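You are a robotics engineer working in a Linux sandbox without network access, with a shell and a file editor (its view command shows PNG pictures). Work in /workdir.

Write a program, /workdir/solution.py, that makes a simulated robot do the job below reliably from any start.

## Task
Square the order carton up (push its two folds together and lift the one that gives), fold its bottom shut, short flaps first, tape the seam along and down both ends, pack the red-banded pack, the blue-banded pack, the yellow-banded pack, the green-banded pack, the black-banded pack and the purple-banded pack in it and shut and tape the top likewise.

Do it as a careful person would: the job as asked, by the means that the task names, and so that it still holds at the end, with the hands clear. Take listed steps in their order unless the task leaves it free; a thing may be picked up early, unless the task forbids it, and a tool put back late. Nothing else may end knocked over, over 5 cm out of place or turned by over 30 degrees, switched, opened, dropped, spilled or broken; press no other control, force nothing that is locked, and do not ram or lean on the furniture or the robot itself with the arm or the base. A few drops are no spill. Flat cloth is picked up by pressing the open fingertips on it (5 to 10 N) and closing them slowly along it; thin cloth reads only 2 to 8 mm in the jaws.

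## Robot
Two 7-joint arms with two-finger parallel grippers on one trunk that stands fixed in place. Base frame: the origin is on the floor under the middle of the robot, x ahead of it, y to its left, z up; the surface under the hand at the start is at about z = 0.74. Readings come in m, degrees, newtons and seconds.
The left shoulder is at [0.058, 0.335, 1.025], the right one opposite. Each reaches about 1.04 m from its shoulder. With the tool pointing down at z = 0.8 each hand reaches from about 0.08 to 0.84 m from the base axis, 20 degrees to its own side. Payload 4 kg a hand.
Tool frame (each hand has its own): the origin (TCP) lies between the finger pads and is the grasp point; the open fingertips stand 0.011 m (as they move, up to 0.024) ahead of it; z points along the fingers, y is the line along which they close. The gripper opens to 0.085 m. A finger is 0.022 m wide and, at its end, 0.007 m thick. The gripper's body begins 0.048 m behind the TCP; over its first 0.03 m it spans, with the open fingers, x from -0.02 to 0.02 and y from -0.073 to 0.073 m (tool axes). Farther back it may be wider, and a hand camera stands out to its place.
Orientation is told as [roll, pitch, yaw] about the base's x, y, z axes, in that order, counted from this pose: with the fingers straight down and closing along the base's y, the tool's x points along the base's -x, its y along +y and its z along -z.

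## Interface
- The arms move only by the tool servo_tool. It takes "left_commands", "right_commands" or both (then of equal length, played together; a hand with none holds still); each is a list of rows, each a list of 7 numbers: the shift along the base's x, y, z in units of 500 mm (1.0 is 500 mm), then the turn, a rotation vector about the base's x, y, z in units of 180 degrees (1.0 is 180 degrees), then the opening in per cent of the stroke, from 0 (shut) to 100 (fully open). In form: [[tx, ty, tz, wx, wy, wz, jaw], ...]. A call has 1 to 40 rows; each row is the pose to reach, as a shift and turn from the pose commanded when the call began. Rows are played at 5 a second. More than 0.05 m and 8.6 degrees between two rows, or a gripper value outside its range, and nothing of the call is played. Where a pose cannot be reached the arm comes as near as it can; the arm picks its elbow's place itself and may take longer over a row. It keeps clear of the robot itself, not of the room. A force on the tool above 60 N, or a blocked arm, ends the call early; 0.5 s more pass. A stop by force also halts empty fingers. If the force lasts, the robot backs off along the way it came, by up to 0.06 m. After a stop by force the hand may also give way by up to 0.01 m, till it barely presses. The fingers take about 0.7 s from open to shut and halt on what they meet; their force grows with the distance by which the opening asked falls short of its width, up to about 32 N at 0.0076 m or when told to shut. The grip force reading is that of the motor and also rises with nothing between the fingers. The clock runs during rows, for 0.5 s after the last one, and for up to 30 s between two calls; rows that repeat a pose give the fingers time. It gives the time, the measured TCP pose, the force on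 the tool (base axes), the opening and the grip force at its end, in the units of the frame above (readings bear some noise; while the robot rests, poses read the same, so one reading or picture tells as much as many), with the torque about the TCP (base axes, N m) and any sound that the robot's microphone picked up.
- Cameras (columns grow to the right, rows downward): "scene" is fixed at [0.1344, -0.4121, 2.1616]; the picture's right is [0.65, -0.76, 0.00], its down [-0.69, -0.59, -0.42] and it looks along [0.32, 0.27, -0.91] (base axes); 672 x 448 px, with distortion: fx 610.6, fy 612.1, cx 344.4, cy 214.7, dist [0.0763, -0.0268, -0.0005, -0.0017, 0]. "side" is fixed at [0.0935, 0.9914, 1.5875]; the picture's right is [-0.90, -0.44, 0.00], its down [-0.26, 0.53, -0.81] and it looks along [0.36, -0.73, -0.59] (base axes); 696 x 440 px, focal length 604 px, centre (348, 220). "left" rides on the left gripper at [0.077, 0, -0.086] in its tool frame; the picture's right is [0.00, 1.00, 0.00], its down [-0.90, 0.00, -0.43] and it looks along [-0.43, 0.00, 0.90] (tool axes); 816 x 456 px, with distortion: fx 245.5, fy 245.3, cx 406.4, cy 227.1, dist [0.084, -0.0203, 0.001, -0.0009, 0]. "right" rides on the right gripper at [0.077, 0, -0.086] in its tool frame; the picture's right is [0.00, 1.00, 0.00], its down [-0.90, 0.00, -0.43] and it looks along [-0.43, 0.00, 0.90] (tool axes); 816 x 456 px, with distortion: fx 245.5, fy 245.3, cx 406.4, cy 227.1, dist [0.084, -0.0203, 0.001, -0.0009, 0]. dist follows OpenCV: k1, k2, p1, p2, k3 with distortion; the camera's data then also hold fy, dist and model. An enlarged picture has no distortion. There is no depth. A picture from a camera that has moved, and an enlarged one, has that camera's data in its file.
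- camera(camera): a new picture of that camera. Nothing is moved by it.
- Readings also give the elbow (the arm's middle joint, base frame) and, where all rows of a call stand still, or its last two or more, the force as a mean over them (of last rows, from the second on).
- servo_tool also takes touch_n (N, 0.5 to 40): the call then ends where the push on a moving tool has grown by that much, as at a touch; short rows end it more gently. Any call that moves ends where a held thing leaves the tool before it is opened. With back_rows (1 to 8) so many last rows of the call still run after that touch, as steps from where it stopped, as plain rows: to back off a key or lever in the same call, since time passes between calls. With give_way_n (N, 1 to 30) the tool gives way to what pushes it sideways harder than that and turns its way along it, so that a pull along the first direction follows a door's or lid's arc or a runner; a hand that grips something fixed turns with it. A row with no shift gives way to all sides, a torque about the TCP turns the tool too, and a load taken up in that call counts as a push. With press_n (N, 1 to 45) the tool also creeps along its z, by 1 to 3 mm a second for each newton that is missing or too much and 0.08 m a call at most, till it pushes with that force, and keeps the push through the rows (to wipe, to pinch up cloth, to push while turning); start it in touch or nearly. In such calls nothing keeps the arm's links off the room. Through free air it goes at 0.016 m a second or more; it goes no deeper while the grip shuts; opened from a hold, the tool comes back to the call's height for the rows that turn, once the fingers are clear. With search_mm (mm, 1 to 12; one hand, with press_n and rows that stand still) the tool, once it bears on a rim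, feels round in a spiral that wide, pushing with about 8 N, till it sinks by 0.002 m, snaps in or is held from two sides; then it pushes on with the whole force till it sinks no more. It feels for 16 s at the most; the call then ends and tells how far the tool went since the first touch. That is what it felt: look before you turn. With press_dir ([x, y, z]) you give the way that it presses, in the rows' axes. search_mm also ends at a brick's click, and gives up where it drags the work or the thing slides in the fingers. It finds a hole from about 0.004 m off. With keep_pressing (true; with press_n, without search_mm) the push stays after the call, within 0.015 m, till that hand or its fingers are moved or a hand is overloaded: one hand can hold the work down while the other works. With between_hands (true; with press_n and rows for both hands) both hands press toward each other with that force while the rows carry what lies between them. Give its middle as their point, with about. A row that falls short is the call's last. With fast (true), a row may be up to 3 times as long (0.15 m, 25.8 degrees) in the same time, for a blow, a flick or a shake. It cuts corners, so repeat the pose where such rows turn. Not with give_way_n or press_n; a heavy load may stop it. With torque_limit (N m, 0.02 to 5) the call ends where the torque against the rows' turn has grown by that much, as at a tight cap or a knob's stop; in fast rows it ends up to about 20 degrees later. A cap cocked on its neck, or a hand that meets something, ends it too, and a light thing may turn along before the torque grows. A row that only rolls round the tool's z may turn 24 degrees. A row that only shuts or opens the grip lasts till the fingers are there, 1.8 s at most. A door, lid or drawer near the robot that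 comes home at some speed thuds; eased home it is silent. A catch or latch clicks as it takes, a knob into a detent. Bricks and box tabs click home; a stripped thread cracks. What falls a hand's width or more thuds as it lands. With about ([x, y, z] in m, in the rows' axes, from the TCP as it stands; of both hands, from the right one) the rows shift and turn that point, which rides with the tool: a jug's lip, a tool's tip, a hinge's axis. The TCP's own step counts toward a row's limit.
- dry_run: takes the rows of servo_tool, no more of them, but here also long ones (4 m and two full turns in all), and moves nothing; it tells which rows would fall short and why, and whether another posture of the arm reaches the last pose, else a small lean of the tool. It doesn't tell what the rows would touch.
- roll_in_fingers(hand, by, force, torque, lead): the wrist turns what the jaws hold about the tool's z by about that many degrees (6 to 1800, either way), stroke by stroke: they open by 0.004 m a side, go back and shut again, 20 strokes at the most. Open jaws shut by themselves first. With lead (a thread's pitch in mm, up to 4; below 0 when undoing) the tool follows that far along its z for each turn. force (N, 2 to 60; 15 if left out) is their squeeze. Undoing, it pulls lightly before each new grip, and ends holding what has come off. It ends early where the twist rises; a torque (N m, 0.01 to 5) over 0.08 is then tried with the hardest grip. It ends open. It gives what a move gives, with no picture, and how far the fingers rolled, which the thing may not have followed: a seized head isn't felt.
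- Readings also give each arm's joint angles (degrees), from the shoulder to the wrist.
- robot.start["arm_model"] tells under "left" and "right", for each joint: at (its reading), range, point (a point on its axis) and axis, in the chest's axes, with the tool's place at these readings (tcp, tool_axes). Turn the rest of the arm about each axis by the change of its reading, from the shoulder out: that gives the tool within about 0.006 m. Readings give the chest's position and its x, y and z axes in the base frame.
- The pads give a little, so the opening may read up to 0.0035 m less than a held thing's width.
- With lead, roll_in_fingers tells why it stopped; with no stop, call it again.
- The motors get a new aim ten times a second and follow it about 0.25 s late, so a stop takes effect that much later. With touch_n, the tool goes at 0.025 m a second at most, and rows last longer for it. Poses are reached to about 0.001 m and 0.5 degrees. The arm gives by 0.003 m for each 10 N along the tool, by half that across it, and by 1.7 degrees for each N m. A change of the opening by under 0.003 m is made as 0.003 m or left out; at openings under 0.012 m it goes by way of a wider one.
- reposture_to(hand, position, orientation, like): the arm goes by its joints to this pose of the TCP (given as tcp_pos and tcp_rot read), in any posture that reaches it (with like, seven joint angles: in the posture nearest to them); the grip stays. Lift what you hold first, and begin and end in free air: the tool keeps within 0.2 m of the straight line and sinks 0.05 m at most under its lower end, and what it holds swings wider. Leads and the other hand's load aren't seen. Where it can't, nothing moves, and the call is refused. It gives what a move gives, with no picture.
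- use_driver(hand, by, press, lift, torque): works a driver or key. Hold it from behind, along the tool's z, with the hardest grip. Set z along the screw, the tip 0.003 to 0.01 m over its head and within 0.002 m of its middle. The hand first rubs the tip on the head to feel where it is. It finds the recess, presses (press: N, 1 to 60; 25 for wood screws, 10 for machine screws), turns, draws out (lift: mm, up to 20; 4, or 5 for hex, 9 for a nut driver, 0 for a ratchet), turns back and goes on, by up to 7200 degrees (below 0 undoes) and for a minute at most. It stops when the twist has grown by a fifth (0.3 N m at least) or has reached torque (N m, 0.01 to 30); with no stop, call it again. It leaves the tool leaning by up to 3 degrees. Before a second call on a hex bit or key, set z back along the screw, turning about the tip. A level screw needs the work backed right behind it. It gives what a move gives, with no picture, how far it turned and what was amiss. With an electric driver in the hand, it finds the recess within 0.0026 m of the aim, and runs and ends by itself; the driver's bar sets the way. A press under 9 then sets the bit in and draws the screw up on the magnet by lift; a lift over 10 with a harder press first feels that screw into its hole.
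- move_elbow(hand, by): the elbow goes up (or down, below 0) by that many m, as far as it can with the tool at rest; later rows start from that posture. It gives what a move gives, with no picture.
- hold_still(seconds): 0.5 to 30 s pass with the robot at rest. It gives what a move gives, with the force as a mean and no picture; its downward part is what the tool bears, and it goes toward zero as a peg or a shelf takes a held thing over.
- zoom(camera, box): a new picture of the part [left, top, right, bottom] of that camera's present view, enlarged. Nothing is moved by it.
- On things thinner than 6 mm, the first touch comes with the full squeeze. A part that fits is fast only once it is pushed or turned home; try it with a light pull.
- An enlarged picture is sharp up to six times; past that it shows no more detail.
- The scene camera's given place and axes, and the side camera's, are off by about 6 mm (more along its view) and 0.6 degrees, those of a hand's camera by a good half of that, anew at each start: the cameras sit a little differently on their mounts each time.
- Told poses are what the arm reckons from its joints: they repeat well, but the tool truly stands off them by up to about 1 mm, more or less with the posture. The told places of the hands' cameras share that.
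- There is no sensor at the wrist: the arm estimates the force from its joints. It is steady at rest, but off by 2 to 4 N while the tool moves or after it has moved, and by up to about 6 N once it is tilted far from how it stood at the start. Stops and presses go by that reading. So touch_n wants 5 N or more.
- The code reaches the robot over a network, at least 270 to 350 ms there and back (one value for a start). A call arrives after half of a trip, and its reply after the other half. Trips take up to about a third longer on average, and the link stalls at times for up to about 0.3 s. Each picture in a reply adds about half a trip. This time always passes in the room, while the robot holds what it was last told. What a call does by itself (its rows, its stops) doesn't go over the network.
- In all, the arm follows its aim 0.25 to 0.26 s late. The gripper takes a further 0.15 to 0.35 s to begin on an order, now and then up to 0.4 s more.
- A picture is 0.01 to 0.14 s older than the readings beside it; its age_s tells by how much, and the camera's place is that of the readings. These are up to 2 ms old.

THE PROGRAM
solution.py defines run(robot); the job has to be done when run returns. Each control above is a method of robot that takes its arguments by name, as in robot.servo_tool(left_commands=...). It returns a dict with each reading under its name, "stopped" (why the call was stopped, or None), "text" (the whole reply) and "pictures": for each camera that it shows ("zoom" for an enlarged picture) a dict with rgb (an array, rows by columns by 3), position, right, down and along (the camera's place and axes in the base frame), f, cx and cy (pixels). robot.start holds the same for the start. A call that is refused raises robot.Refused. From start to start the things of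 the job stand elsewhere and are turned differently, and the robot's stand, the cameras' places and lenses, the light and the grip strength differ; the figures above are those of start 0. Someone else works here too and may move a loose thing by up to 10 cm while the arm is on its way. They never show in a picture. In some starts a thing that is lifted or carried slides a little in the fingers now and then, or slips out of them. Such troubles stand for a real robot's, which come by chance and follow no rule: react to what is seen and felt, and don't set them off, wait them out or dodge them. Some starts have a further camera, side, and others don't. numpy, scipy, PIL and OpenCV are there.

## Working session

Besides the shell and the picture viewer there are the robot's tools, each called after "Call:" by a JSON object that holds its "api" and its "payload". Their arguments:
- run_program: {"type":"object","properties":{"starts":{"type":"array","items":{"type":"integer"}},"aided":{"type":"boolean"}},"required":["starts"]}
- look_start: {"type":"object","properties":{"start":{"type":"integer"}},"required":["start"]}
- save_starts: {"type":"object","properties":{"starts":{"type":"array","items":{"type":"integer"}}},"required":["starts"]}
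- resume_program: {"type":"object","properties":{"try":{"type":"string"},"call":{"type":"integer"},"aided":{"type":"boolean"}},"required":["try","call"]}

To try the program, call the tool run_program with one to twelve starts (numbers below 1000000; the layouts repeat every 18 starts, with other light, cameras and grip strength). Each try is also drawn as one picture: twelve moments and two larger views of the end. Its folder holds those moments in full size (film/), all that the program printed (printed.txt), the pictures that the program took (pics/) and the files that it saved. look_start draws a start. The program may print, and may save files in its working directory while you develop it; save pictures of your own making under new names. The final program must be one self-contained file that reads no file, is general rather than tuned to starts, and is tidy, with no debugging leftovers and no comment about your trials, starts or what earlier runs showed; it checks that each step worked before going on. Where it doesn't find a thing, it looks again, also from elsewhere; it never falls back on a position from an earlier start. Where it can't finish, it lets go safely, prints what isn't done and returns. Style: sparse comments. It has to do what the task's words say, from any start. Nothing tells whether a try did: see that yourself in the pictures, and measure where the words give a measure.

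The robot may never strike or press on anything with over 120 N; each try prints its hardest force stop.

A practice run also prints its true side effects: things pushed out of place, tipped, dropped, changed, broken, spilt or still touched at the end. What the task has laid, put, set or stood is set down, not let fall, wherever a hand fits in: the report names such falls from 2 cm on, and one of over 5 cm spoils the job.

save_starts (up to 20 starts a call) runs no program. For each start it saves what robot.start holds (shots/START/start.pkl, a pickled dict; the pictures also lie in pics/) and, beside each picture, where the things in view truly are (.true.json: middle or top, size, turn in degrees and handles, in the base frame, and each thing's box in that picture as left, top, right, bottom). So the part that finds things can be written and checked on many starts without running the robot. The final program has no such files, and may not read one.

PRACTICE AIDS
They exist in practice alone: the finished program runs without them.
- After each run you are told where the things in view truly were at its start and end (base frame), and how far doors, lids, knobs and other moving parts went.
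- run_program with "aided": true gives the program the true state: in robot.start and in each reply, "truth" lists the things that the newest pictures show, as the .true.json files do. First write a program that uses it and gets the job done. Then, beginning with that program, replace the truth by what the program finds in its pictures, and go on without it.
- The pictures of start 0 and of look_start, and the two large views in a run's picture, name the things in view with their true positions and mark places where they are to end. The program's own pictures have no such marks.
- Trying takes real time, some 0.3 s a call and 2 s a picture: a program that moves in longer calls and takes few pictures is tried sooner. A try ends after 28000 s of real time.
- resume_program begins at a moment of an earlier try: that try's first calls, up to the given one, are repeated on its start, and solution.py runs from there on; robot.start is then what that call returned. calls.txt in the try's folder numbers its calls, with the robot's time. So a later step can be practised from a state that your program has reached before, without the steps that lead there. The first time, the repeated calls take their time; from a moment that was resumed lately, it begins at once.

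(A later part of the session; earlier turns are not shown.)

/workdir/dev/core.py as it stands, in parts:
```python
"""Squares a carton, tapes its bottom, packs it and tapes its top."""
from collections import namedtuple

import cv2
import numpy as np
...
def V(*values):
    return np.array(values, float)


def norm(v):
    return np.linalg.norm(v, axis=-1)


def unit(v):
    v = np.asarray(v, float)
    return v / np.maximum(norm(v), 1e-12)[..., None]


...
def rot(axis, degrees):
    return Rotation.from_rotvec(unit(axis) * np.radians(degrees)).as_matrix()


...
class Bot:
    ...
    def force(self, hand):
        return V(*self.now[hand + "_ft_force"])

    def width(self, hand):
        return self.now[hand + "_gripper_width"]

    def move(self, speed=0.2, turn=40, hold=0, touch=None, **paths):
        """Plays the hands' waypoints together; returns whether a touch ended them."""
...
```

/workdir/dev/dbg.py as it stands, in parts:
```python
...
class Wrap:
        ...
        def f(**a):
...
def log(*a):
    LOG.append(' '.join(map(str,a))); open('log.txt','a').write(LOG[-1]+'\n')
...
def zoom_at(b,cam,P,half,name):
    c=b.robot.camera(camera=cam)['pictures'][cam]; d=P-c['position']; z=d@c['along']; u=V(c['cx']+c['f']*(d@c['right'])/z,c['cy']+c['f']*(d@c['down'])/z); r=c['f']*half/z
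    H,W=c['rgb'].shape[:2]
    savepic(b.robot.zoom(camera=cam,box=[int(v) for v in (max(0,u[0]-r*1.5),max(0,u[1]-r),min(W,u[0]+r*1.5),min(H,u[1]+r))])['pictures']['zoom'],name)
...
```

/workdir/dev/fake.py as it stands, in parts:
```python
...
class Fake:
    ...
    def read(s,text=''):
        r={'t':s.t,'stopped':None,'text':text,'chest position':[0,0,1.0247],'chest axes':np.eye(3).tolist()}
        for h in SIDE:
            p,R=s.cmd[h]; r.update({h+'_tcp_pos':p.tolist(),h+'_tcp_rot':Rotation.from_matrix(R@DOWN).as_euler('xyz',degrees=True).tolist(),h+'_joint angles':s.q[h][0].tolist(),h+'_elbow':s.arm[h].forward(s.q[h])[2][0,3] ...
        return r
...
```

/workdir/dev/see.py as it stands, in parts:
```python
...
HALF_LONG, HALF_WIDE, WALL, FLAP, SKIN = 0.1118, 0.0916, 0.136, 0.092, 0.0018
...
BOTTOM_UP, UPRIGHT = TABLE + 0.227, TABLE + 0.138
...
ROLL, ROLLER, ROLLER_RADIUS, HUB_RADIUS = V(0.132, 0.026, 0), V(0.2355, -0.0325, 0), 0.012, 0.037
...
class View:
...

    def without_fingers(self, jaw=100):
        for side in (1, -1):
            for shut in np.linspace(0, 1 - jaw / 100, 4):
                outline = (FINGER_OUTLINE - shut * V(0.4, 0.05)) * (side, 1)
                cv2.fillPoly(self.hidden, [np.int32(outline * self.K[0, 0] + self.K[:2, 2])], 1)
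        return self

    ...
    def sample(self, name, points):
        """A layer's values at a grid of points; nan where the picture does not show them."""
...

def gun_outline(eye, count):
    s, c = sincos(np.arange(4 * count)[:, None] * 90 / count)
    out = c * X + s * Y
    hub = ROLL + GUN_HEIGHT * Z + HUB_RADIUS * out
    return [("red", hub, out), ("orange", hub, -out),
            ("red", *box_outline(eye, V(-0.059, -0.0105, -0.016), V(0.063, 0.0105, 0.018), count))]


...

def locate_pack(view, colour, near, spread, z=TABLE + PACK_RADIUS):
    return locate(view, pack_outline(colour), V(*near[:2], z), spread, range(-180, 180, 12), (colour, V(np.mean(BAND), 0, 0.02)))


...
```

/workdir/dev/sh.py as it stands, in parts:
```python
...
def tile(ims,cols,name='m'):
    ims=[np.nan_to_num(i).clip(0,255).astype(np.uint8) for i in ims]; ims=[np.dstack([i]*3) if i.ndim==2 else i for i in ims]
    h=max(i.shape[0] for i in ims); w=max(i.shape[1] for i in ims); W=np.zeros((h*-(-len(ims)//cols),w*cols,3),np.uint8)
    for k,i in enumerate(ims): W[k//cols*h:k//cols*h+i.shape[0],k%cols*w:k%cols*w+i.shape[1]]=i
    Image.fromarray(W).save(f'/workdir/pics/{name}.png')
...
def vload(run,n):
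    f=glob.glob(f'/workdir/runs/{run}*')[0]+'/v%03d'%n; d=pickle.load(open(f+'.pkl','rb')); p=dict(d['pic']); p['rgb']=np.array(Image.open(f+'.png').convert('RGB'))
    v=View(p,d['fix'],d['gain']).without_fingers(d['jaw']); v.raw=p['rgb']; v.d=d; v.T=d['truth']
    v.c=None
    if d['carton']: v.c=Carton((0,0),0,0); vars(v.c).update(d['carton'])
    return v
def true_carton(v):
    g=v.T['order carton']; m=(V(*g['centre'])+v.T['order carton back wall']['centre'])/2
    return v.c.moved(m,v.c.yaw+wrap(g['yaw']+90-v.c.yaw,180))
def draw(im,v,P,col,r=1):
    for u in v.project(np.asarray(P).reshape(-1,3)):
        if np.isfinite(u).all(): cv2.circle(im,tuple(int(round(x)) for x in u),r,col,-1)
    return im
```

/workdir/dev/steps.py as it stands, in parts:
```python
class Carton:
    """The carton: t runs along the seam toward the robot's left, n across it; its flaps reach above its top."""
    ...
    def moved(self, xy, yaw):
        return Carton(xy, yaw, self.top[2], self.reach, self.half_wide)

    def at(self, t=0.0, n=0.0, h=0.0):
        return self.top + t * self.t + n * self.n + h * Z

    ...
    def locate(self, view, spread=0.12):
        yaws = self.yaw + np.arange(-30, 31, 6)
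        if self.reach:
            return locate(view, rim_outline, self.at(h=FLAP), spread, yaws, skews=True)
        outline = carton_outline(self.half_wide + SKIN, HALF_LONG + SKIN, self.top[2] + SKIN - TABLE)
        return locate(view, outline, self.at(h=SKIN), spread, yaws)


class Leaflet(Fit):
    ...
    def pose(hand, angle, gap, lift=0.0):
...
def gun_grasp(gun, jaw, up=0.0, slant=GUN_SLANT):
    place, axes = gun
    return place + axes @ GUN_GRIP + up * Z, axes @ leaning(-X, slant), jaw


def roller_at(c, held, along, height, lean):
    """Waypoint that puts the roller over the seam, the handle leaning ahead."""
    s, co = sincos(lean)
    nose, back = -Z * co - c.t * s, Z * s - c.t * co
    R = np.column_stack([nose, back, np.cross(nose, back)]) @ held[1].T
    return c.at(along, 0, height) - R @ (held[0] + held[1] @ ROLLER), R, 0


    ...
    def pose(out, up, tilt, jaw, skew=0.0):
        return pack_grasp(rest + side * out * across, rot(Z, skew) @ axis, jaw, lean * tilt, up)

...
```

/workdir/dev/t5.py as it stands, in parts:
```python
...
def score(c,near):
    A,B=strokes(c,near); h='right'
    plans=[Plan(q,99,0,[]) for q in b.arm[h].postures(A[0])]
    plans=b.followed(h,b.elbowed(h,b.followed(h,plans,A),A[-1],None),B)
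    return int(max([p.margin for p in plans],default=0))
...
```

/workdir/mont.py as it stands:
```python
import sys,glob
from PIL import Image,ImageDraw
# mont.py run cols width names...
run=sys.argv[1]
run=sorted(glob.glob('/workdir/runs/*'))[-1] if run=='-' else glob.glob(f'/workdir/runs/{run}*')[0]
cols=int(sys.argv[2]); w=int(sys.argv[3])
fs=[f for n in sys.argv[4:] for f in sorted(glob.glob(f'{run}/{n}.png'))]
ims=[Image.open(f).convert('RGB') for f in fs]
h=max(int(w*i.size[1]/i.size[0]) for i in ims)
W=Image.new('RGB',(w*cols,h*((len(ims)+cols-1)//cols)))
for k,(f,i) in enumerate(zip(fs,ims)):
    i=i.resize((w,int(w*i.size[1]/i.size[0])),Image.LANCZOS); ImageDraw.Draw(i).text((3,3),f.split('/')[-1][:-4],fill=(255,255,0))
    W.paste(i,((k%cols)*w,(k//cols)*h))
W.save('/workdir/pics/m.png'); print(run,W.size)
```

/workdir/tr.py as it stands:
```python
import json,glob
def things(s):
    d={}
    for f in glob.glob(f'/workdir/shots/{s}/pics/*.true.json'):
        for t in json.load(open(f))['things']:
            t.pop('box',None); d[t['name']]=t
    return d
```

```bash
cd /workdir && ls runs/053*/v*.png | sed 's/.*\///' | tr '\n' ' '; python3 mont.py 053 3 520 v12[0-9] v285 v287 v32[0-9]
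```

```text
v089.png v092.png v097.png v104.png v110.png v123.png v126.png v149.png v157.png v160.png v165.png v167.png v175.png v178.png v183.png v186.png v194.png v197.png v202.png v204.png v211.png v214.png v219.png v221.png v229.png v232.png v237.png v239.png v247.png v250.png v255.png v257.png v264.png v285.png v287.png v292.png v302.png v308.png v324.png v326.png /workdir/runs/053_start0 (1560, 580)
```

View /workdir/pics/m.png

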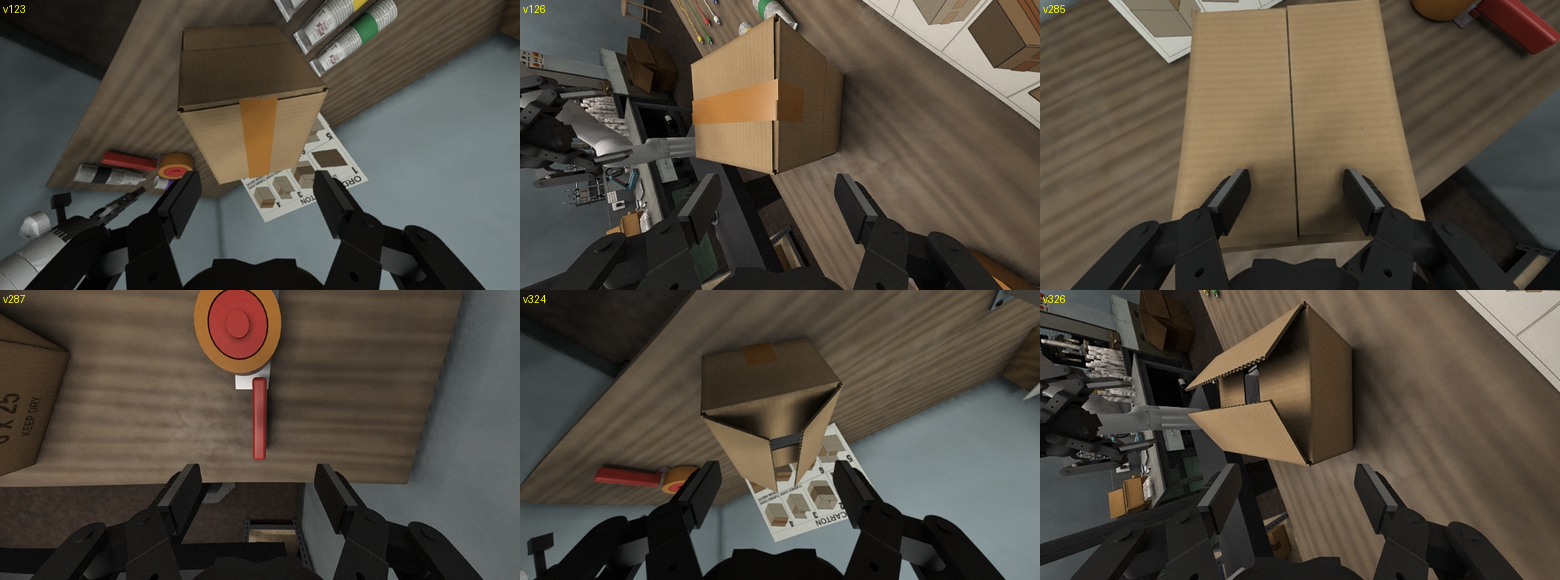

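```bash
cd /workdir && python3 - <<'E'
exec(open('/workdir/dev/sh.py').read())
ims=[]
for n in (110,308):
    v=vload('053',n); ims.append(cv2.resize(v.raw[:260,240:560],None,fx=2.3,fy=2.3,interpolation=cv2.INTER_CUBIC)); print(v.T['red tape gun'], [k for k in v.T if 'tape' in k])
tile(ims,2)
E
```

```text
{'name': 'red tape gun', 'centre': [0.601, 0.029, 1.13], 'size': [0.307, 0.125, 0.058], 'yaw': -28.0, 'tilt': 93, 'foot_top_z': [0.964, 1.296], 'handles': [[0.566, 0.052, 1.216]]} ['red tape gun']
{'name': 'red tape gun', 'centre': [0.581, 0.045, 1.042], 'size': [0.307, 0.125, 0.058], 'yaw': -11.0, 'tilt': 96, 'foot_top_z': [0.875, 1.208], 'handles': [[0.541, 0.059, 1.126]]} ['red tape gun']
```

View /workdir/pics/m.png

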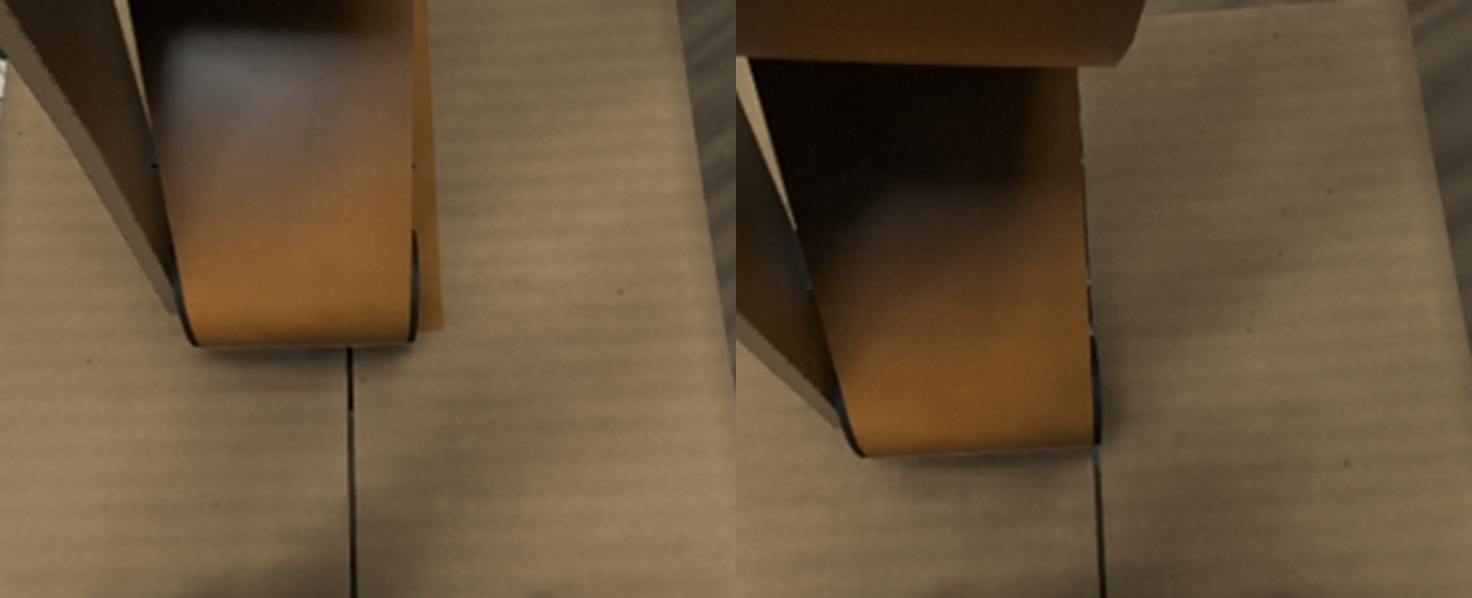

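```bash
cd /workdir && cat > dev/x.py <<'E'
def exp(j,first):
    b=j.bot; b.aim['right']=(*b.pose('right'),0); c=Carton((0.589,0.0345),50,BOTTOM_UP,0)
    gun=(V(0.5,-0.392,0.769),np.eye(3)); p,R,_=gun_grasp(gun,0); held=(R.T@(gun[0]-p),R.T@gun[1])
    end, top = HALF_LONG + SKIN + ROLLER_RADIUS, SKIN + ROLLER_RADIUS
    def st(t):
        b.robot.camera(camera='right'); g=b.robot.truth['red tape gun']; p,R=b.pose('right')
        log(t,b.heard,(1000*R.T@(V(*g['handles'][0])-p)).round(),(1000*R.T@(V(*g['centre'])-p)).round(),g['tilt'],b.width('right'),b.force('right'))
    st('start')
    k=c.moved(c.at(0,-0.05),c.yaw)
    b.move(0.1,right=[roller_at(k,held,-0.02,0.05,10)])
    zoom_at(b,'side',k.at(-0.02,0,0.07),0.06,'z0')
    b.move(0.1,right=[roller_at(k,held,-0.02,top+0.005,10)])
    for d in (0,0.004,0.008,0.012):
        b.move(0.02,hold=3,right=roller_at(k,held,-0.02,top-d,10)); st(d)
    b.move(0.04,hold=3,right=roller_at(k,held,0.04,top-0.01,20)); st('roll')
    zoom_at(b,'side',k.at(0.02,0,0.03),0.06,'z1')
E
./mk2 053 4
```

```text
== 4 tape the bottom #80 t258
```

Call:
{"api": "resume_program", "payload": {"try": "053_start0", "call": 115, "aided": true}}

```text
start 0: the program ran to its end; ended at 398 s after 17 calls; force stops 0; side effects: order carton back bottom is still touched; order gun is still touched; picture: runs/054_start0/film.png
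truly, at the start (base frame, m): order carton middle [0.595, 0.02, 0.742], turned -90.0 degrees; red-banded pack middle [0.457, 0.276, 0.765], turned 0.0 degrees; order carton inside top [0.533, 0.02, 0.833], turned -90.0 degrees; blue-banded pack middle [0.542, 0.276, 0.765], turned 0.0 degrees; yellow-banded pack middle [0.627, 0.276, 0.765], turned 0.0 degrees; green-banded pack middle [0.712, 0.276, 0.765], turned 0.0 degrees; black-banded pack middle [0.515, -0.51, 0.765], turned 90.0 degrees; purple-banded pack middle [0.725, -0.51, 0.765], turned 90.0 degrees; order carton back bottom flap middle [0.481, -0.16, 0.752], turned to 0.0 degrees (shut 90.0, open 0.0); order carton back wall middle [0.595, -0.16, 0.752], turned to 178.0 degrees (shut 90.0, open 0.0); red tape gun middle [0.594, -0.374, 0.769], turned 0.0 degrees; order carton left bottom flap middle [0.485, 0.04, 0.749], turned to 0.0 degrees (shut 90.0, open 0.0); order carton left wall middle [0.595, 0.04, 0.749], turned to 2.0 degrees (shut 90.0, open 0.0); order carton front bottom flap middle [0.481, 0.02, 0.742], turned to 0.0 degrees (shut 90.0, open 0.0); order carton back top flap middle [0.709, -0.16, 0.752], turned to 0.0 degrees (shut 90.0, open 0.0); order carton left top flap middle [0.705, 0.04, 0.749], turned to 0.0 degrees (shut 90.0, open 0.0)
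truly, at the end (base frame, m): order carton middle [0.529, -0.035, 0.899], turned -40.0 degrees; red-banded pack middle [0.457, 0.276, 0.765], turned 0.0 degrees; blue-banded pack middle [0.542, 0.276, 0.765], turned 0.0 degrees; yellow-banded pack middle [0.627, 0.276, 0.765], turned 0.0 degrees; green-banded pack middle [0.712, 0.276, 0.765], turned 0.0 degrees; black-banded pack middle [0.515, -0.51, 0.765], turned 90.0 degrees; purple-banded pack middle [0.725, -0.51, 0.765], turned 90.0 degrees; order carton back bottom flap middle [0.62, 0.068, 0.967], turned to 90.2 degrees (shut 90.0, open 0.0); red tape gun middle [0.512, 0.004, 1.118], turned -96.0 degrees; order carton left bottom flap middle [0.538, 0.076, 0.963], turned to 89.9 degrees (shut 90.0, open 0.0); order carton back wall middle [0.65, 0.103, 0.899], turned to 91.4 degrees (shut 90.0, open 0.0); order carton left wall middle [0.504, 0.106, 0.899], turned to 88.6 degrees (shut 90.0, open 0.0); order carton front bottom flap middle [0.558, 0.0, 0.967], turned to 90.2 degrees (shut 90.0, open 0.0); order carton right bottom flap middle [0.64, -0.007, 0.963], turned to 89.9 degrees (shut 90.0, open 0.0); order carton right wall middle [0.675, -0.037, 0.899], turned to 88.6 degrees (shut 90.0, open 0.0); order carton back top flap middle [0.649, 0.103, 0.785], turned to 0.6 degrees (shut 90.0, open 0.0)
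truly, parts that move: order carton back bottom flap turns from 90 (shut) to 0 (open) degrees: 0 at the start, 0 to 90.3 on the way, 90.2 at the end; order carton back wall turns from 90 (shut) to 0 (open) degrees: 178 at the start, 91.3 to 178 on the way, 91.4 at the end; order carton left bottom flap turns from 90 (shut) to 0 (open) degrees: 0 at the start, 0 to 90 on the way, 89.9 at the end; order carton left wall turns from 90 (shut) to 0 (open) degrees: 2 at the start, 2 to 88.8 on the way, 88.6 at the end; order carton front bottom flap turns from 90 (shut) to 0 (open) degrees: 0 at the start, 0 to 90.3 on the way, 90.2 at the end; order carton back top flap turns from 90 (shut) to 0 (open) degrees: 0 at the start, 0 to 1.2 on the way, 0.6 at the end; order carton left top flap turns from 90 (shut) to 0 (open) degrees: 0 at the start, 0 to 0 on the way, -0 at the end; order carton right bottom flap turns from 90 (shut) to 0 (open) degrees: 88.2 at the start, 88.2 to 90 on the way, 89.9 at the end
```

```bash
cd /workdir; cat runs/054*/log.txt | cut -c1-200; python3 mont.py 054 2 600 z0 z1
```

```text
start  [38.  2. -6.] [-52.  19.  22.] 63 0.0221 [ 0.   3.3 -3.4]
0  [37.  1. -5.] [-51.  18.  22.] 63 0.0221 [-0.5  2.  -2.4]
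0.004  [38.  1. -6.] [-52.  18.  22.] 63 0.0221 [ 0.1  0.4 -3.3]
0.008  [38.  0. -6.] [-52.  18.  22.] 63 0.0221 [-0.8  0.8 -4.2]
0.012  [38.  1. -6.] [-51.  18.  23.] 63 0.0221 [-1.   1.2 -2.9]
roll  [38.  1. -6.] [-52.  18.  22.] 65 0.0221 [-0.4  1.7 -3.6]
/workdir/runs/054_start0 (1200, 379)
```

View /workdir/pics/m.png

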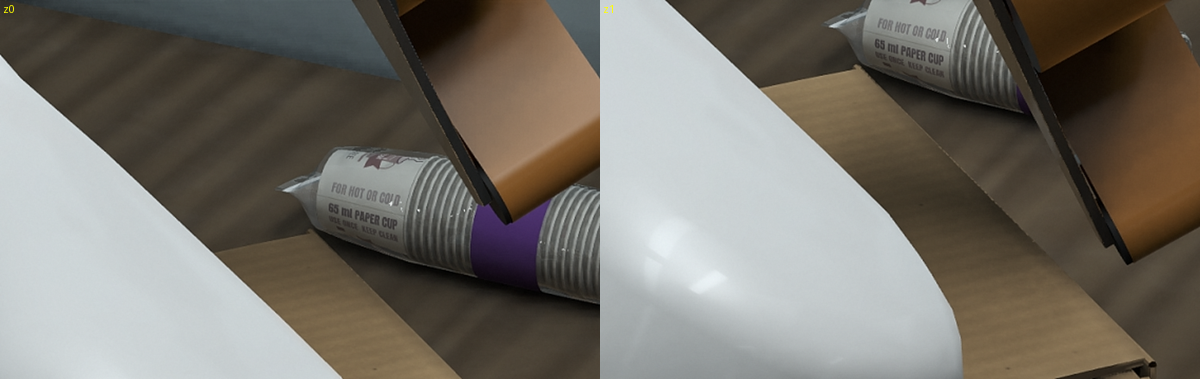

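```bash
cd /workdir && cut -c1-170 runs/042*/printed.txt | grep -v "^  C\|swing" | head -24; sed -n '/^def exp/,$p' runs/042*/solution.py | cut -c1-220 | head -24; python3 - <<'E'
exec(open('/workdir/dev/sh.py').read())
v=vload('053',123); w=vload('053',324)
tile([cv2.resize(x.raw[20:220,260:540]*2.2,None,fx=2,fy=2,interpolation=cv2.INTER_CUBIC) for x in (v,w)],2)
E
```

```text
  gun [2.  0.2 2.8] [95.3 19.  -2.6]
corner heard: rip 1.7 -2.0 0.58 0.0221
  gun [2.5 1.  1.3] [95.5 18.8 -2.1]
in  3.9 -3.8 0.45 0.0221
0.13  1.2 -2.5 0.6 0.0221
0.126  0.8 -3.9 0.43 0.0221
0.122  2.5 -3.8 0.26 0.0221
0.118  5.2 -3.4 0.6 0.0221
0.114 heard: rip 6.8 -3.9 0.81 0.0221
0.11  8.4 -3.0 1.03 0.0221
  gun [1.3 1.6 1.6] [95.4 17.2 -1.9]
-0.03 heard: rip 4.4 -3.4 1.07 0.0221
-0.045  6.0 -0.7 1.01 0.0221
-0.064  6.4 -3.3 0.83 0.0221
  gun [2.2 1.8 1.6] [95.9 17.6 -2.2]
cut  3.2 -3.9 0.73 0.0221
cut  5.9 -3.5 0.37 0.0221
  #20 servo ['heard: snap']
off heard: snap 0.5 -4.2 0.17 0.0221
  gun [2.  1.8 1.7] [95.4 18.3 -2.2]
def exp(b):
    c=Carton((0.594,0.005),51,0.967,0.07); b.things=[c]; t,n=c.t,c.n
    gun=(V(0.5,-0.392,0.769),np.eye(3))
    p,R,_=gun_grasp(gun,0); held=(R.T@(gun[0]-p),R.T@gun[1])
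    def sh(tag): print(tag,b.heard,(b.force('right')@t).round(1),b.force('right')[2],(V(*b.now['right_torque'])@n).round(2),b.width('right'))
    def gs():
        b.robot.camera(camera='side'); G=b.robot.truth['red tape gun']; p,R=b.pose('right')
        print('  gun',*[(1000*held[1].T@(R.T@(V(*x)-p)-held[0])).round(1) for x in (G['handles'][0],G['centre'])])
    g=lambda *a: roller_at(c,held,*a)
    b.shift(0.02,left=-0.005*Z); gs()
    b.move(0.04,25,hold=2,right=[g(0.1156,0.006,55),g(0.1186,-0.002,57)]); sh('corner'); gs()
    b.move(0.04,25,hold=2,right=[g(0.1186,-0.012,57)]); sh('in')
    for u in (0.13,0.126,0.122,0.118,0.114,0.110):
        b.move(0.02,25,hold=3,right=[g(u,-0.012,57)]); sh(u)
    gs()
    for h in (-0.03,-0.045,-0.064):
        b.move(0.04,25,hold=3,right=[g(0.112,h,57)]); sh(h)
    gs(); state(b)
    for w in ((0.116,-0.064,48),(0.1216,-0.064,40)): b.move(0.04,15,hold=2,right=g(*w)); sh('cut')
    b.move(0.06,right=[g(0.16,-0.05,35),g(0.16,0.05,20)]); sh('off'); gs()
    zoom_at(b,'side',c.at(0.11,0,-0.02),0.09,'s1')
```

View /workdir/pics/m.png

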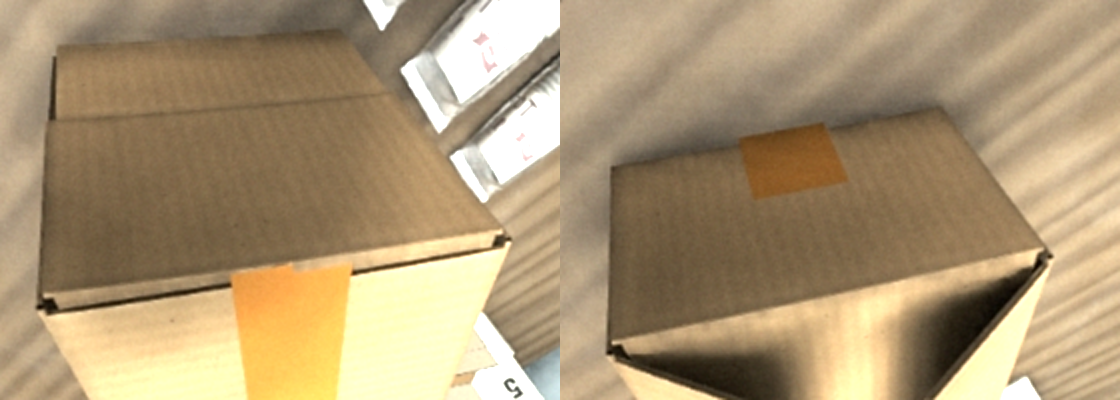

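```bash
cd /workdir && python3 - <<'E'
p='dev/x.py'; s=open(p).read()
s=s.replace("    st('start')\n","    gx=unit(V(-90,0,28)); held=(V(0.038,0.001,-0.006),np.column_stack([gx,Y,np.cross(gx,Y)]))\n")
s=s.replace("k.at(-0.02,0,0.07),0.06","k.at(-0.02,0,0.07),0.08").replace("k.at(0.02,0,0.03),0.06","k.at(0.02,0,0.03),0.1").replace("'side'","'left'")
open(p,'w').write(s)
E
./mk2 053 4
```

```text
== 4 tape the bottom #80 t258
```

Call:
{"api": "resume_program", "payload": {"try": "053_start0", "call": 115, "aided": true}}

```text
start 0: the program ran to its end; ended at 399 s after 16 calls; force stops 0; side effects: order carton back bottom is still touched; order gun is still touched; picture: runs/055_start0/film.png
truly, at the start (base frame, m): order carton middle [0.595, 0.02, 0.742], turned -90.0 degrees; red-banded pack middle [0.457, 0.276, 0.765], turned 0.0 degrees; order carton inside top [0.533, 0.02, 0.833], turned -90.0 degrees; blue-banded pack middle [0.542, 0.276, 0.765], turned 0.0 degrees; yellow-banded pack middle [0.627, 0.276, 0.765], turned 0.0 degrees; green-banded pack middle [0.712, 0.276, 0.765], turned 0.0 degrees; black-banded pack middle [0.515, -0.51, 0.765], turned 90.0 degrees; purple-banded pack middle [0.725, -0.51, 0.765], turned 90.0 degrees; order carton back bottom flap middle [0.481, -0.16, 0.752], turned to 0.0 degrees (shut 90.0, open 0.0); order carton back wall middle [0.595, -0.16, 0.752], turned to 178.0 degrees (shut 90.0, open 0.0); red tape gun middle [0.594, -0.374, 0.769], turned 0.0 degrees; order carton left bottom flap middle [0.485, 0.04, 0.749], turned to 0.0 degrees (shut 90.0, open 0.0); order carton left wall middle [0.595, 0.04, 0.749], turned to 2.0 degrees (shut 90.0, open 0.0); order carton front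 bottom flap middle [0.481, 0.02, 0.742], turned to 0.0 degrees (shut 90.0, open 0.0); order carton back top flap middle [0.709, -0.16, 0.752], turned to 0.0 degrees (shut 90.0, open 0.0); order carton left top flap middle [0.705, 0.04, 0.749], turned to 0.0 degrees (shut 90.0, open 0.0)
truly, at the end (base frame, m): order carton middle [0.529, -0.035, 0.899], turned -40.0 degrees; red-banded pack middle [0.457, 0.276, 0.765], turned 0.0 degrees; order carton inside top [0.587, 0.036, 0.961], turned -40.0 degrees; blue-banded pack middle [0.542, 0.276, 0.765], turned 0.0 degrees; yellow-banded pack middle [0.627, 0.276, 0.765], turned 0.0 degrees; green-banded pack middle [0.712, 0.276, 0.765], turned 0.0 degrees; black-banded pack middle [0.515, -0.51, 0.765], turned 90.0 degrees; purple-banded pack middle [0.725, -0.51, 0.765], turned 90.0 degrees; order carton back bottom flap middle [0.62, 0.068, 0.967], turned to 90.2 degrees (shut 90.0, open 0.0); red tape gun middle [0.525, 0.021, 1.131], turned -42.0 degrees; order carton left bottom flap middle [0.538, 0.076, 0.963], turned to 90.0 degrees (shut 90.0, open 0.0); order carton back wall middle [0.65, 0.103, 0.899], turned to 91.4 degrees (shut 90.0, open 0.0); order carton left wall middle [0.504, 0.106, 0.899], turned to 88.6 degrees (shut 90.0, open 0.0); order carton front bottom flap middle [0.558, 0.0, 0.967], turned to 90.2 degrees (shut 90.0, open 0.0); order carton right bottom flap middle [0.64, -0.007, 0.963], turned to 90.0 degrees (shut 90.0, open 0.0); order carton right wall middle [0.675, -0.037, 0.899], turned to 88.6 degrees (shut 90.0, open 0.0)
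truly, parts that move: order carton back bottom flap turns from 90 (shut) to 0 (open) degrees: 0 at the start, 0 to 90.2 on the way, 90.2 at the end; order carton back wall turns from 90 (shut) to 0 (open) degrees: 178 at the start, 91.4 to 178 on the way, 91.4 at the end; order carton left bottom flap turns from 90 (shut) to 0 (open) degrees: 0 at the start, 0 to 90 on the way, 90 at the end; order carton left wall turns from 90 (shut) to 0 (open) degrees: 2 at the start, 2 to 88.6 on the way, 88.6 at the end; order carton front bottom flap turns from 90 (shut) to 0 (open) degrees: 0 at the start, 0 to 90.2 on the way, 90.2 at the end; order carton back top flap turns from 90 (shut) to 0 (open) degrees: 0 at the start, 0 to 0 on the way, 0 at the end; order carton left top flap turns from 90 (shut) to 0 (open) degrees: 0 at the start, 0 to 0 on the way, 0 at the end; order carton right bottom flap turns from 90 (shut) to 0 (open) degrees: 90 at the start, 89.9 to 90 on the way, 90 at the end
```

```bash
cd /workdir; cat runs/055*/log.txt | cut -c1-200
```

```text
0  [38.  0. -6.] [-51.  19.  22.] 90 0.0221 [-1.2  1.2 -3.6]
0.004  [38.  1. -6.] [-51.  18.  22.] 90 0.0221 [-0.2  0.7  3.8]
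0.008  [39.  0. -5.] [-51.  17.  21.] 90 0.0221 [-0.8 -0.1  9.9]
0.012  [39.  1. -5.] [-51.  18.  20.] 89 0.0221 [-2.2  0.3 16.1]
roll  [38.  0. -5.] [-51.  19.  20.] 89 0.0221 [1.1 0.9 8.6]
```

```bash
cd /workdir && cat > dev/x.py <<'E'
def exp(j,first):
    b=j.bot; b.aim['right']=(*b.pose('right'),0); c=Carton((0.589,0.0345),50,BOTTOM_UP,0)
    end, top = HALF_LONG + SKIN + ROLLER_RADIUS, SKIN + ROLLER_RADIUS
    def st(t): log(t,b.heard,b.width('right'),(b.force('right')@c.t).round(1),b.force('right')[2])
    gx=unit(V(-90,0,28)); held=(V(0.038,0.001,-0.006),np.column_stack([gx,Y,np.cross(gx,Y)]))
    g=lambda *a: roller_at(c,held,*a)
    b.move(0.1,right=[g(0.06,0.03,40)])
    for w in ((0.06,top-0.005,40),(end-0.022,top-0.006,50),(end-0.009,top-0.008,55),(end,0,57),(end,-0.012,57),(end-0.013,-0.012,57),(end-0.013,-0.035,57),(end-0.013,-0.064,57),(end-0.009,-0.064,48),(end-0.004,-0.064,40),(end-0.002,-0.064,33),(0.16,-0.05,33),(0.16,0.06,20),(0,0.1,0)):
        b.move(0.04,25,hold=2,right=g(*w)); st(np.round(w,3))
    zoom_at(b,'side',c.at(0.11,0,-0.02),0.09,'z1')
E
./mk2 053 4
```

```text
== 4 tape the bottom #80 t258
```

Call:
{"api": "resume_program", "payload": {"try": "053_start0", "call": 115, "aided": true}}

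```text
start 0: the program ran to its end; ended at 420 s after 17 calls; force stops 0; side effects: order carton back bottom is still touched; order gun is still touched; picture: runs/056_start0/film.png
truly, at the start (base frame, m): order carton middle [0.595, 0.02, 0.742], turned -90.0 degrees; red-banded pack middle [0.457, 0.276, 0.765], turned 0.0 degrees; order carton inside top [0.533, 0.02, 0.833], turned -90.0 degrees; blue-banded pack middle [0.542, 0.276, 0.765], turned 0.0 degrees; yellow-banded pack middle [0.627, 0.276, 0.765], turned 0.0 degrees; green-banded pack middle [0.712, 0.276, 0.765], turned 0.0 degrees; black-banded pack middle [0.515, -0.51, 0.765], turned 90.0 degrees; purple-banded pack middle [0.725, -0.51, 0.765], turned 90.0 degrees; order carton back bottom flap middle [0.481, -0.16, 0.752], turned to 0.0 degrees (shut 90.0, open 0.0); order carton back wall middle [0.595, -0.16, 0.752], turned to 178.0 degrees (shut 90.0, open 0.0); red tape gun middle [0.594, -0.374, 0.769], turned 0.0 degrees; order carton left bottom flap middle [0.485, 0.04, 0.749], turned to 0.0 degrees (shut 90.0, open 0.0); order carton left wall middle [0.595, 0.04, 0.749], turned to 2.0 degrees (shut 90.0, open 0.0); order carton front bottom flap middle [0.481, 0.02, 0.742], turned to 0.0 degrees (shut 90.0, open 0.0); order carton back top flap middle [0.709, -0.16, 0.752], turned to 0.0 degrees (shut 90.0, open 0.0); order carton left top flap middle [0.705, 0.04, 0.749], turned to 0.0 degrees (shut 90.0, open 0.0)
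truly, at the end (base frame, m): order carton middle [0.531, -0.036, 0.899], turned -39.0 degrees; red-banded pack middle [0.457, 0.276, 0.765], turned 0.0 degrees; order carton inside top [0.59, 0.034, 0.961], turned -39.0 degrees; blue-banded pack middle [0.542, 0.276, 0.765], turned 0.0 degrees; yellow-banded pack middle [0.627, 0.276, 0.765], turned 0.0 degrees; green-banded pack middle [0.712, 0.276, 0.765], turned 0.0 degrees; black-banded pack middle [0.515, -0.51, 0.765], turned 90.0 degrees; purple-banded pack middle [0.725, -0.51, 0.765], turned 90.0 degrees; order carton back bottom flap middle [0.622, 0.068, 0.967], turned to 90.1 degrees (shut 90.0, open 0.0); red tape gun middle [0.627, 0.002, 1.208], turned 159.0 degrees; order carton left bottom flap middle [0.54, 0.075, 0.963], turned to 89.9 degrees (shut 90.0, open 0.0); order carton back wall middle [0.651, 0.103, 0.899], turned to 91.4 degrees (shut 90.0, open 0.0); order carton left wall middle [0.505, 0.104, 0.899], turned to 88.6 degrees (shut 90.0, open 0.0); order carton front bottom flap middle [0.56, -0.001, 0.967], turned to 90.1 degrees (shut 90.0, open 0.0); order carton right wall middle [0.678, -0.038, 0.899], turned to 88.6 degrees (shut 90.0, open 0.0); order carton back top flap middle [0.651, 0.102, 0.785], turned to 0.8 degrees (shut 90.0, open 0.0)
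truly, parts that move: order carton back bottom flap turns from 90 (shut) to 0 (open) degrees: 0 at the start, 0 to 90.2 on the way, 90.1 at the end; order carton back wall turns from 90 (shut) to 0 (open) degrees: 178 at the start, 91.4 to 178 on the way, 91.4 at the end; order carton left bottom flap turns from 90 (shut) to 0 (open) degrees: 0 at the start, 0 to 90 on the way, 89.9 at the end; order carton left wall turns from 90 (shut) to 0 (open) degrees: 2 at the start, 2 to 88.6 on the way, 88.6 at the end; order carton front bottom flap turns from 90 (shut) to 0 (open) degrees: 0 at the start, 0 to 90.2 on the way, 90.1 at the end; order carton back top flap turns from 90 (shut) to 0 (open) degrees: 0 at the start, 0 to 0.8 on the way, 0.8 at the end; order carton left top flap turns from 90 (shut) to 0 (open) degrees: 0 at the start, 0 to 0 on the way, 0 at the end; order carton right bottom flap turns from 90 (shut) to 0 (open) degrees: 90 at the start, 89.9 to 90 on the way, 89.9 at the end
```

```bash
cd /workdir; cat runs/056*/log.txt | cut -c1-200;  python3 mont.py 056 1 500 z1
```

```text
[ 0.06   0.009 40.   ] heard: rip 0.0221 1.3 3.7
[ 0.104  0.008 50.   ] heard: rip 0.0221 -1.2 3.4
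[ 0.117  0.006 55.   ]  0.0221 4.8 2.2
[ 0.126  0.    57.   ]  0.0221 0.9 -3.3
[ 0.126 -0.012 57.   ]  0.0221 1.7 -2.8
[ 0.113 -0.012 57.   ] heard: rip 0.0223 7.1 -3.0
[ 0.113 -0.035 57.   ] heard: rip 0.0223 6.3 -1.7
[ 0.113 -0.064 57.   ]  0.0223 7.6 -2.4
[ 0.117 -0.064 48.   ]  0.0223 4.0 -4.0
[ 0.122 -0.064 40.   ]  0.0223 5.9 -3.5
[ 0.124 -0.064 33.   ]  0.0223 9.4 -1.4
[ 0.16 -0.05 33.  ]  0.0221 1.6 -5.5
  #94 servo ['heard: snap']
[ 0.16  0.06 20.  ] heard: snap 0.0221 1.4 -2.6
[0.  0.1 0. ]  0.0221 1.4 -4.1
/workdir/runs/056_start0 (500, 316)
```

View /workdir/pics/m.png

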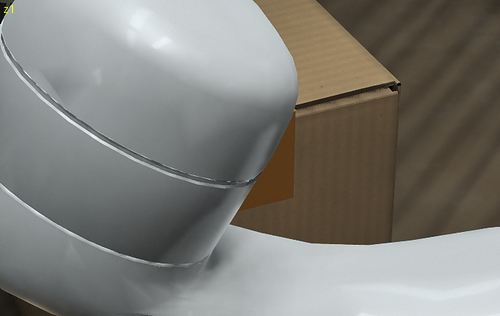

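```bash
cd /workdir && : > dev/x.py
ls runs/053*/pics | wc -l; cat > /tmp/a.py <<'E'
exec(open('/workdir/dev/sh.py').read())
ims=[]
for n in (89,285):
    v=vload('053',n); c=true_carton(v); c.reach=0; f=c.locate(v,0.03); k=c.moved(f.place,f.yaw); print(f,c.top,c.yaw,v.c.top,v.c.yaw)
    im=v.raw.copy(); im[v.hidden>0]//=2
    for cc,col in ((c,(0,255,0)),(k,(255,0,0))):
        draw(im,v,[cc.at(s*(HALF_LONG+SKIN),a*HALF_WIDE,SKIN) for s in (1,-1) for a in np.linspace(-1,1,12)]+[cc.at(a*HALF_LONG,s*(HALF_WIDE+SKIN),SKIN) for s in (1,-1) for a in np.linspace(-1,1,12)],col)
    ims.append(im[:,150:680])
tile(ims,2)
E
python3 /tmp/a.py
```

```text
80
Fit(place=array([0.59 , 0.034, 0.969]), yaw=np.float64(50.21), skew=np.float64(0.0), score=np.float64(0.8372256513954937)) [0.59  0.034 0.967] 50.0 [0.585 0.032 0.967] 48.66
Fit(place=array([0.568, 0.044, 0.88 ]), yaw=np.float64(57.969999999999985), skew=np.float64(0.0), score=np.float64(0.6469628016153971)) [0.574 0.036 0.878] 56.99999999999998 [0.584 0.025 0.878] 54.73
```

View /workdir/pics/m.png

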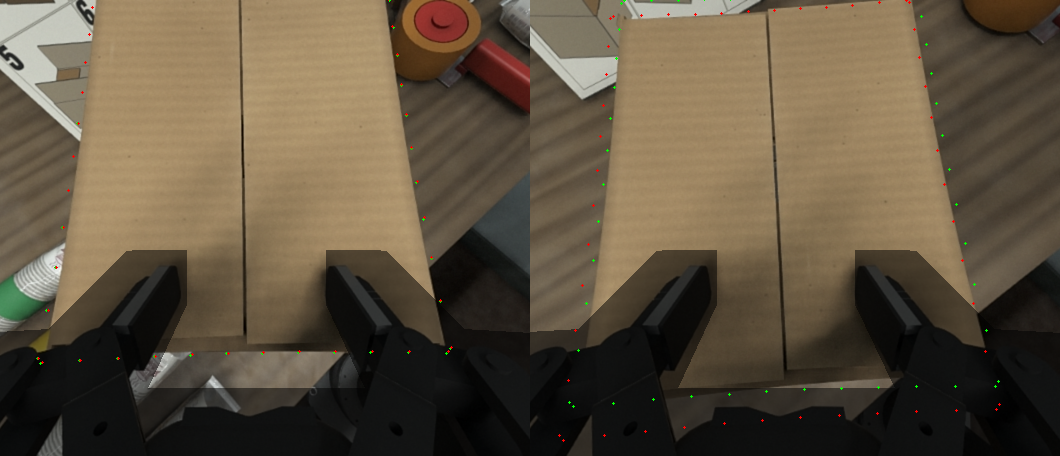

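```bash
cd /workdir && cat > /tmp/a.py <<'E'
exec(open('/workdir/dev/sh.py').read())
for n in (89,285):
    v=vload('053',n); c=true_carton(v)
    for ax,other,offs in ((c.t,c.n,(-0.02,0.02)),(c.n,c.t,(-0.05,0.02))):
        s=np.arange(-0.13,0.13,0.0005)
        for o in offs:
            p=v.sample('tone',(c.at(h=SKIN)+o*other+s[:,None]*ax)[None])[0]; d=np.nan_to_num(norm(p[2:]-p[:-2])); 
            pk=[i for i in range(1,len(d)-1) if d[i]>0.12 and d[i]>=d[max(0,i-3):i+4].max()]
            print(n,'t' if ax is c.t else 'n',[(round(1000*s[i+1],1),round(float(d[i]),2)) for i in pk])
for n in (123,126,324,326):
    v=vload('053',n); c=true_carton(v)
    s=np.r_[-0.17:0.171:0.01]; e=HALF_LONG+SKIN
    P=np.array([c.at(np.clip(a,-e,e),0,SKIN-max(abs(a)-e,0)) for a in s])
    w=v.sample('warmth',P[:,None]+V(-0.045,0,0.045)[:,None]*c.n)
    print(n,np.nan_to_num(10*(w[:,1]-w[:,::2].mean(1)),nan=-9).round().astype(int))
E
python3 /tmp/a.py | sed 's/np.float64//g'
```

```text
89 t [((110.0), 0.54), ((113.0), 0.97)]
89 t [((112.0), 0.25), ((125.0), 0.13)]
89 n [((-91.5), 1.06), ((-0.5), 0.45), ((91.0), 0.19), ((112.0), 0.22)]
89 n [((-91.0), 0.33), ((0.5), 0.91), ((91.0), 0.3)]
285 t [((-105.5), 0.21), ((92.5), 0.14), ((105.5), 0.19), ((111.0), 0.77)]
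285 t [((-102.5), 0.34), ((109.5), 0.23)]
285 n [((-89.5), 0.39), ((2.5), 0.56), ((92.5), 0.46), ((98.5), 0.46), ((117.0), 0.57)]
285 n [((-90.5), 0.29), ((1.5), 0.53), ((91.5), 0.23)]
123 [5 6 6 6 5 6 5 6 5 6 6 6 6 6 6 6 6 6 6 6 6 6 6 6 6 6 6 6 4 0 0 0 0 0 0]
126 [5 5 4 5 4 4 1 1 2 3 3 4 4 4 5 5 5 5 5 5 5 5 5 5 5 5 4 5 5 5 5 5 5 5 3]
324 [ 0  0  0  0  0  0  0  0  0  0  0  0  0  0  1  0 -4 -4 -4 -2  0  0  1  1  0  0  1  1  0  0  0  0  0  0  0]
326 [ 0  0  0  0  0  1  0  1  0  0  0  0  0  0  0 -2 -2 -2 -2  0  0  0  0  0  0  0  0  0 -3  0  0  0 -1 -1  0]
```

```bash
cd /workdir && python3 - <<'E'
p='dev/core.py'; s=open(p).read()
s=s.replace("from collections import namedtuple\n","from collections import namedtuple\nfrom copy import copy\n")
open(p,'w').write(s)
p='dev/see.py'; s=open(p).read()
s=s.replace('''    def without_fingers(self''','''    def within(self, origin, axes):
        """The same view, reckoned in another frame."""
        view = copy(self)
        view.place, view.axes = (self.place - origin) @ axes, axes.T @ self.axes
        return view

    def without_fingers(self''')
s=s.replace('''def gun_outline(eye, count):''','''def lid_outline(eye, count):
    steps = np.linspace(-0.9, 0.9, 2 * count)[:, None]
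    return ([("tone", 0.091 * side + steps * HALF_LONG * Y, X) for side in (X, -X)]
            + [("tone", np.vstack([end * Y + steps * 0.045 * X for end in (-0.107, 0.1125)]), Y)])


def roller_outline(eye, count):
    """The tape on the gun's roller: x toward the nose, y along the roller, z the way that it rolls."""
    steps = np.linspace(-1, 1, count)[:, None]
    out = unit(np.cross(Y, eye))[:, None]
    web = ROLLER_RADIUS * Z - 0.011 * (1 + steps) * V(1, 0, 0.146)
    return [("orange", web + 0.024 * side, side) for side in (Y, -Y)] + [("orange", ROLLER_RADIUS * out + 0.02 * steps * Y, out)]


def gun_outline(eye, count):''')
s=s.replace('''def locate_pack(view''','''def locate_held_gun(view, place, axes):
    """The gun's place and axes, from where its roller is seen, and the score."""
    roller, frame = place + axes @ ROLLER, axes @ rot(X, 90)
    fit = locate(view.within(roller, frame), roller_outline, 0 * X, (0.04, 0.09), range(-24, 25, 8))
    axes = axes @ rot(-Y, fit.yaw)
    return roller + frame @ fit.place - axes @ ROLLER, axes, fit.score


def locate_pack(view''')
open(p,'w').write(s)
E
cat > /tmp/a.py <<'E'
exec(open('/workdir/dev/sh.py').read())
for n in (89,285):
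    v=vload('053',n); c=true_carton(v); f=locate(v,lid_outline,v.c.at(h=SKIN),0.03,v.c.yaw+np.arange(-12,13,4)); print(f,1000*(f.place-c.top)@c.t,1000*(f.place-c.top)@c.n,c.yaw)
gun=(V(0.5,-0.392,0.769),np.eye(3)); p,R,_=gun_grasp(gun,0); held=(R.T@(gun[0]-p),R.T@gun[1])
for n in (110,308):
    v=vload('053',n); g=v.T['red tape gun']; c=true_carton(v)
    c=Carton((0.59,0.034),50.2,BOTTOM_UP) if n==110 else Carton((0.567,0.044),58,UPRIGHT)
    p,R,_=roller_at(c,held,0,0.0088,15); P,A,sc=locate_held_gun(v,p+R@held[0],R@held[1])
    print(n,sc,'handle',P,g['handles'][0],'centre',P+A@V(0.094,0.018,0),g['centre'],np.degrees(np.arccos(A[2,2])),g['tilt'],'roller',(P+A@ROLLER-c.top)@np.c_[c.t,c.n,Z])
E
python3 /tmp/a.py | sed 's/np.float64//g'
```

```text
Fit(place=array([0.589, 0.034, 0.969]), yaw=(50.50999999999999), skew=(0.0), score=(0.7909278117045362)) 0.03151670784205392 -0.5225004278724532 50.0
Fit(place=array([0.572, 0.038, 0.88 ]), yaw=(58.519999999999996), skew=(0.0), score=(0.7703421356913807)) 3.1338972945828947 0.49263348140893665 56.99999999999998
110 0.6502647598584492 handle [0.542 0.024 1.216] [0.566, 0.052, 1.216] centre [0.585 0.012 1.132] [0.601, 0.029, 1.13] 101.09342942444255 93 roller [0.002 0.008 0.018]
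308 0.7395486831665039 handle [0.55  0.076 1.128] [0.541, 0.059, 1.126] centre [0.586 0.055 1.042] [0.581, 0.045, 1.042] 90.55057711259741 96 roller [0.002 0.021 0.015]
```

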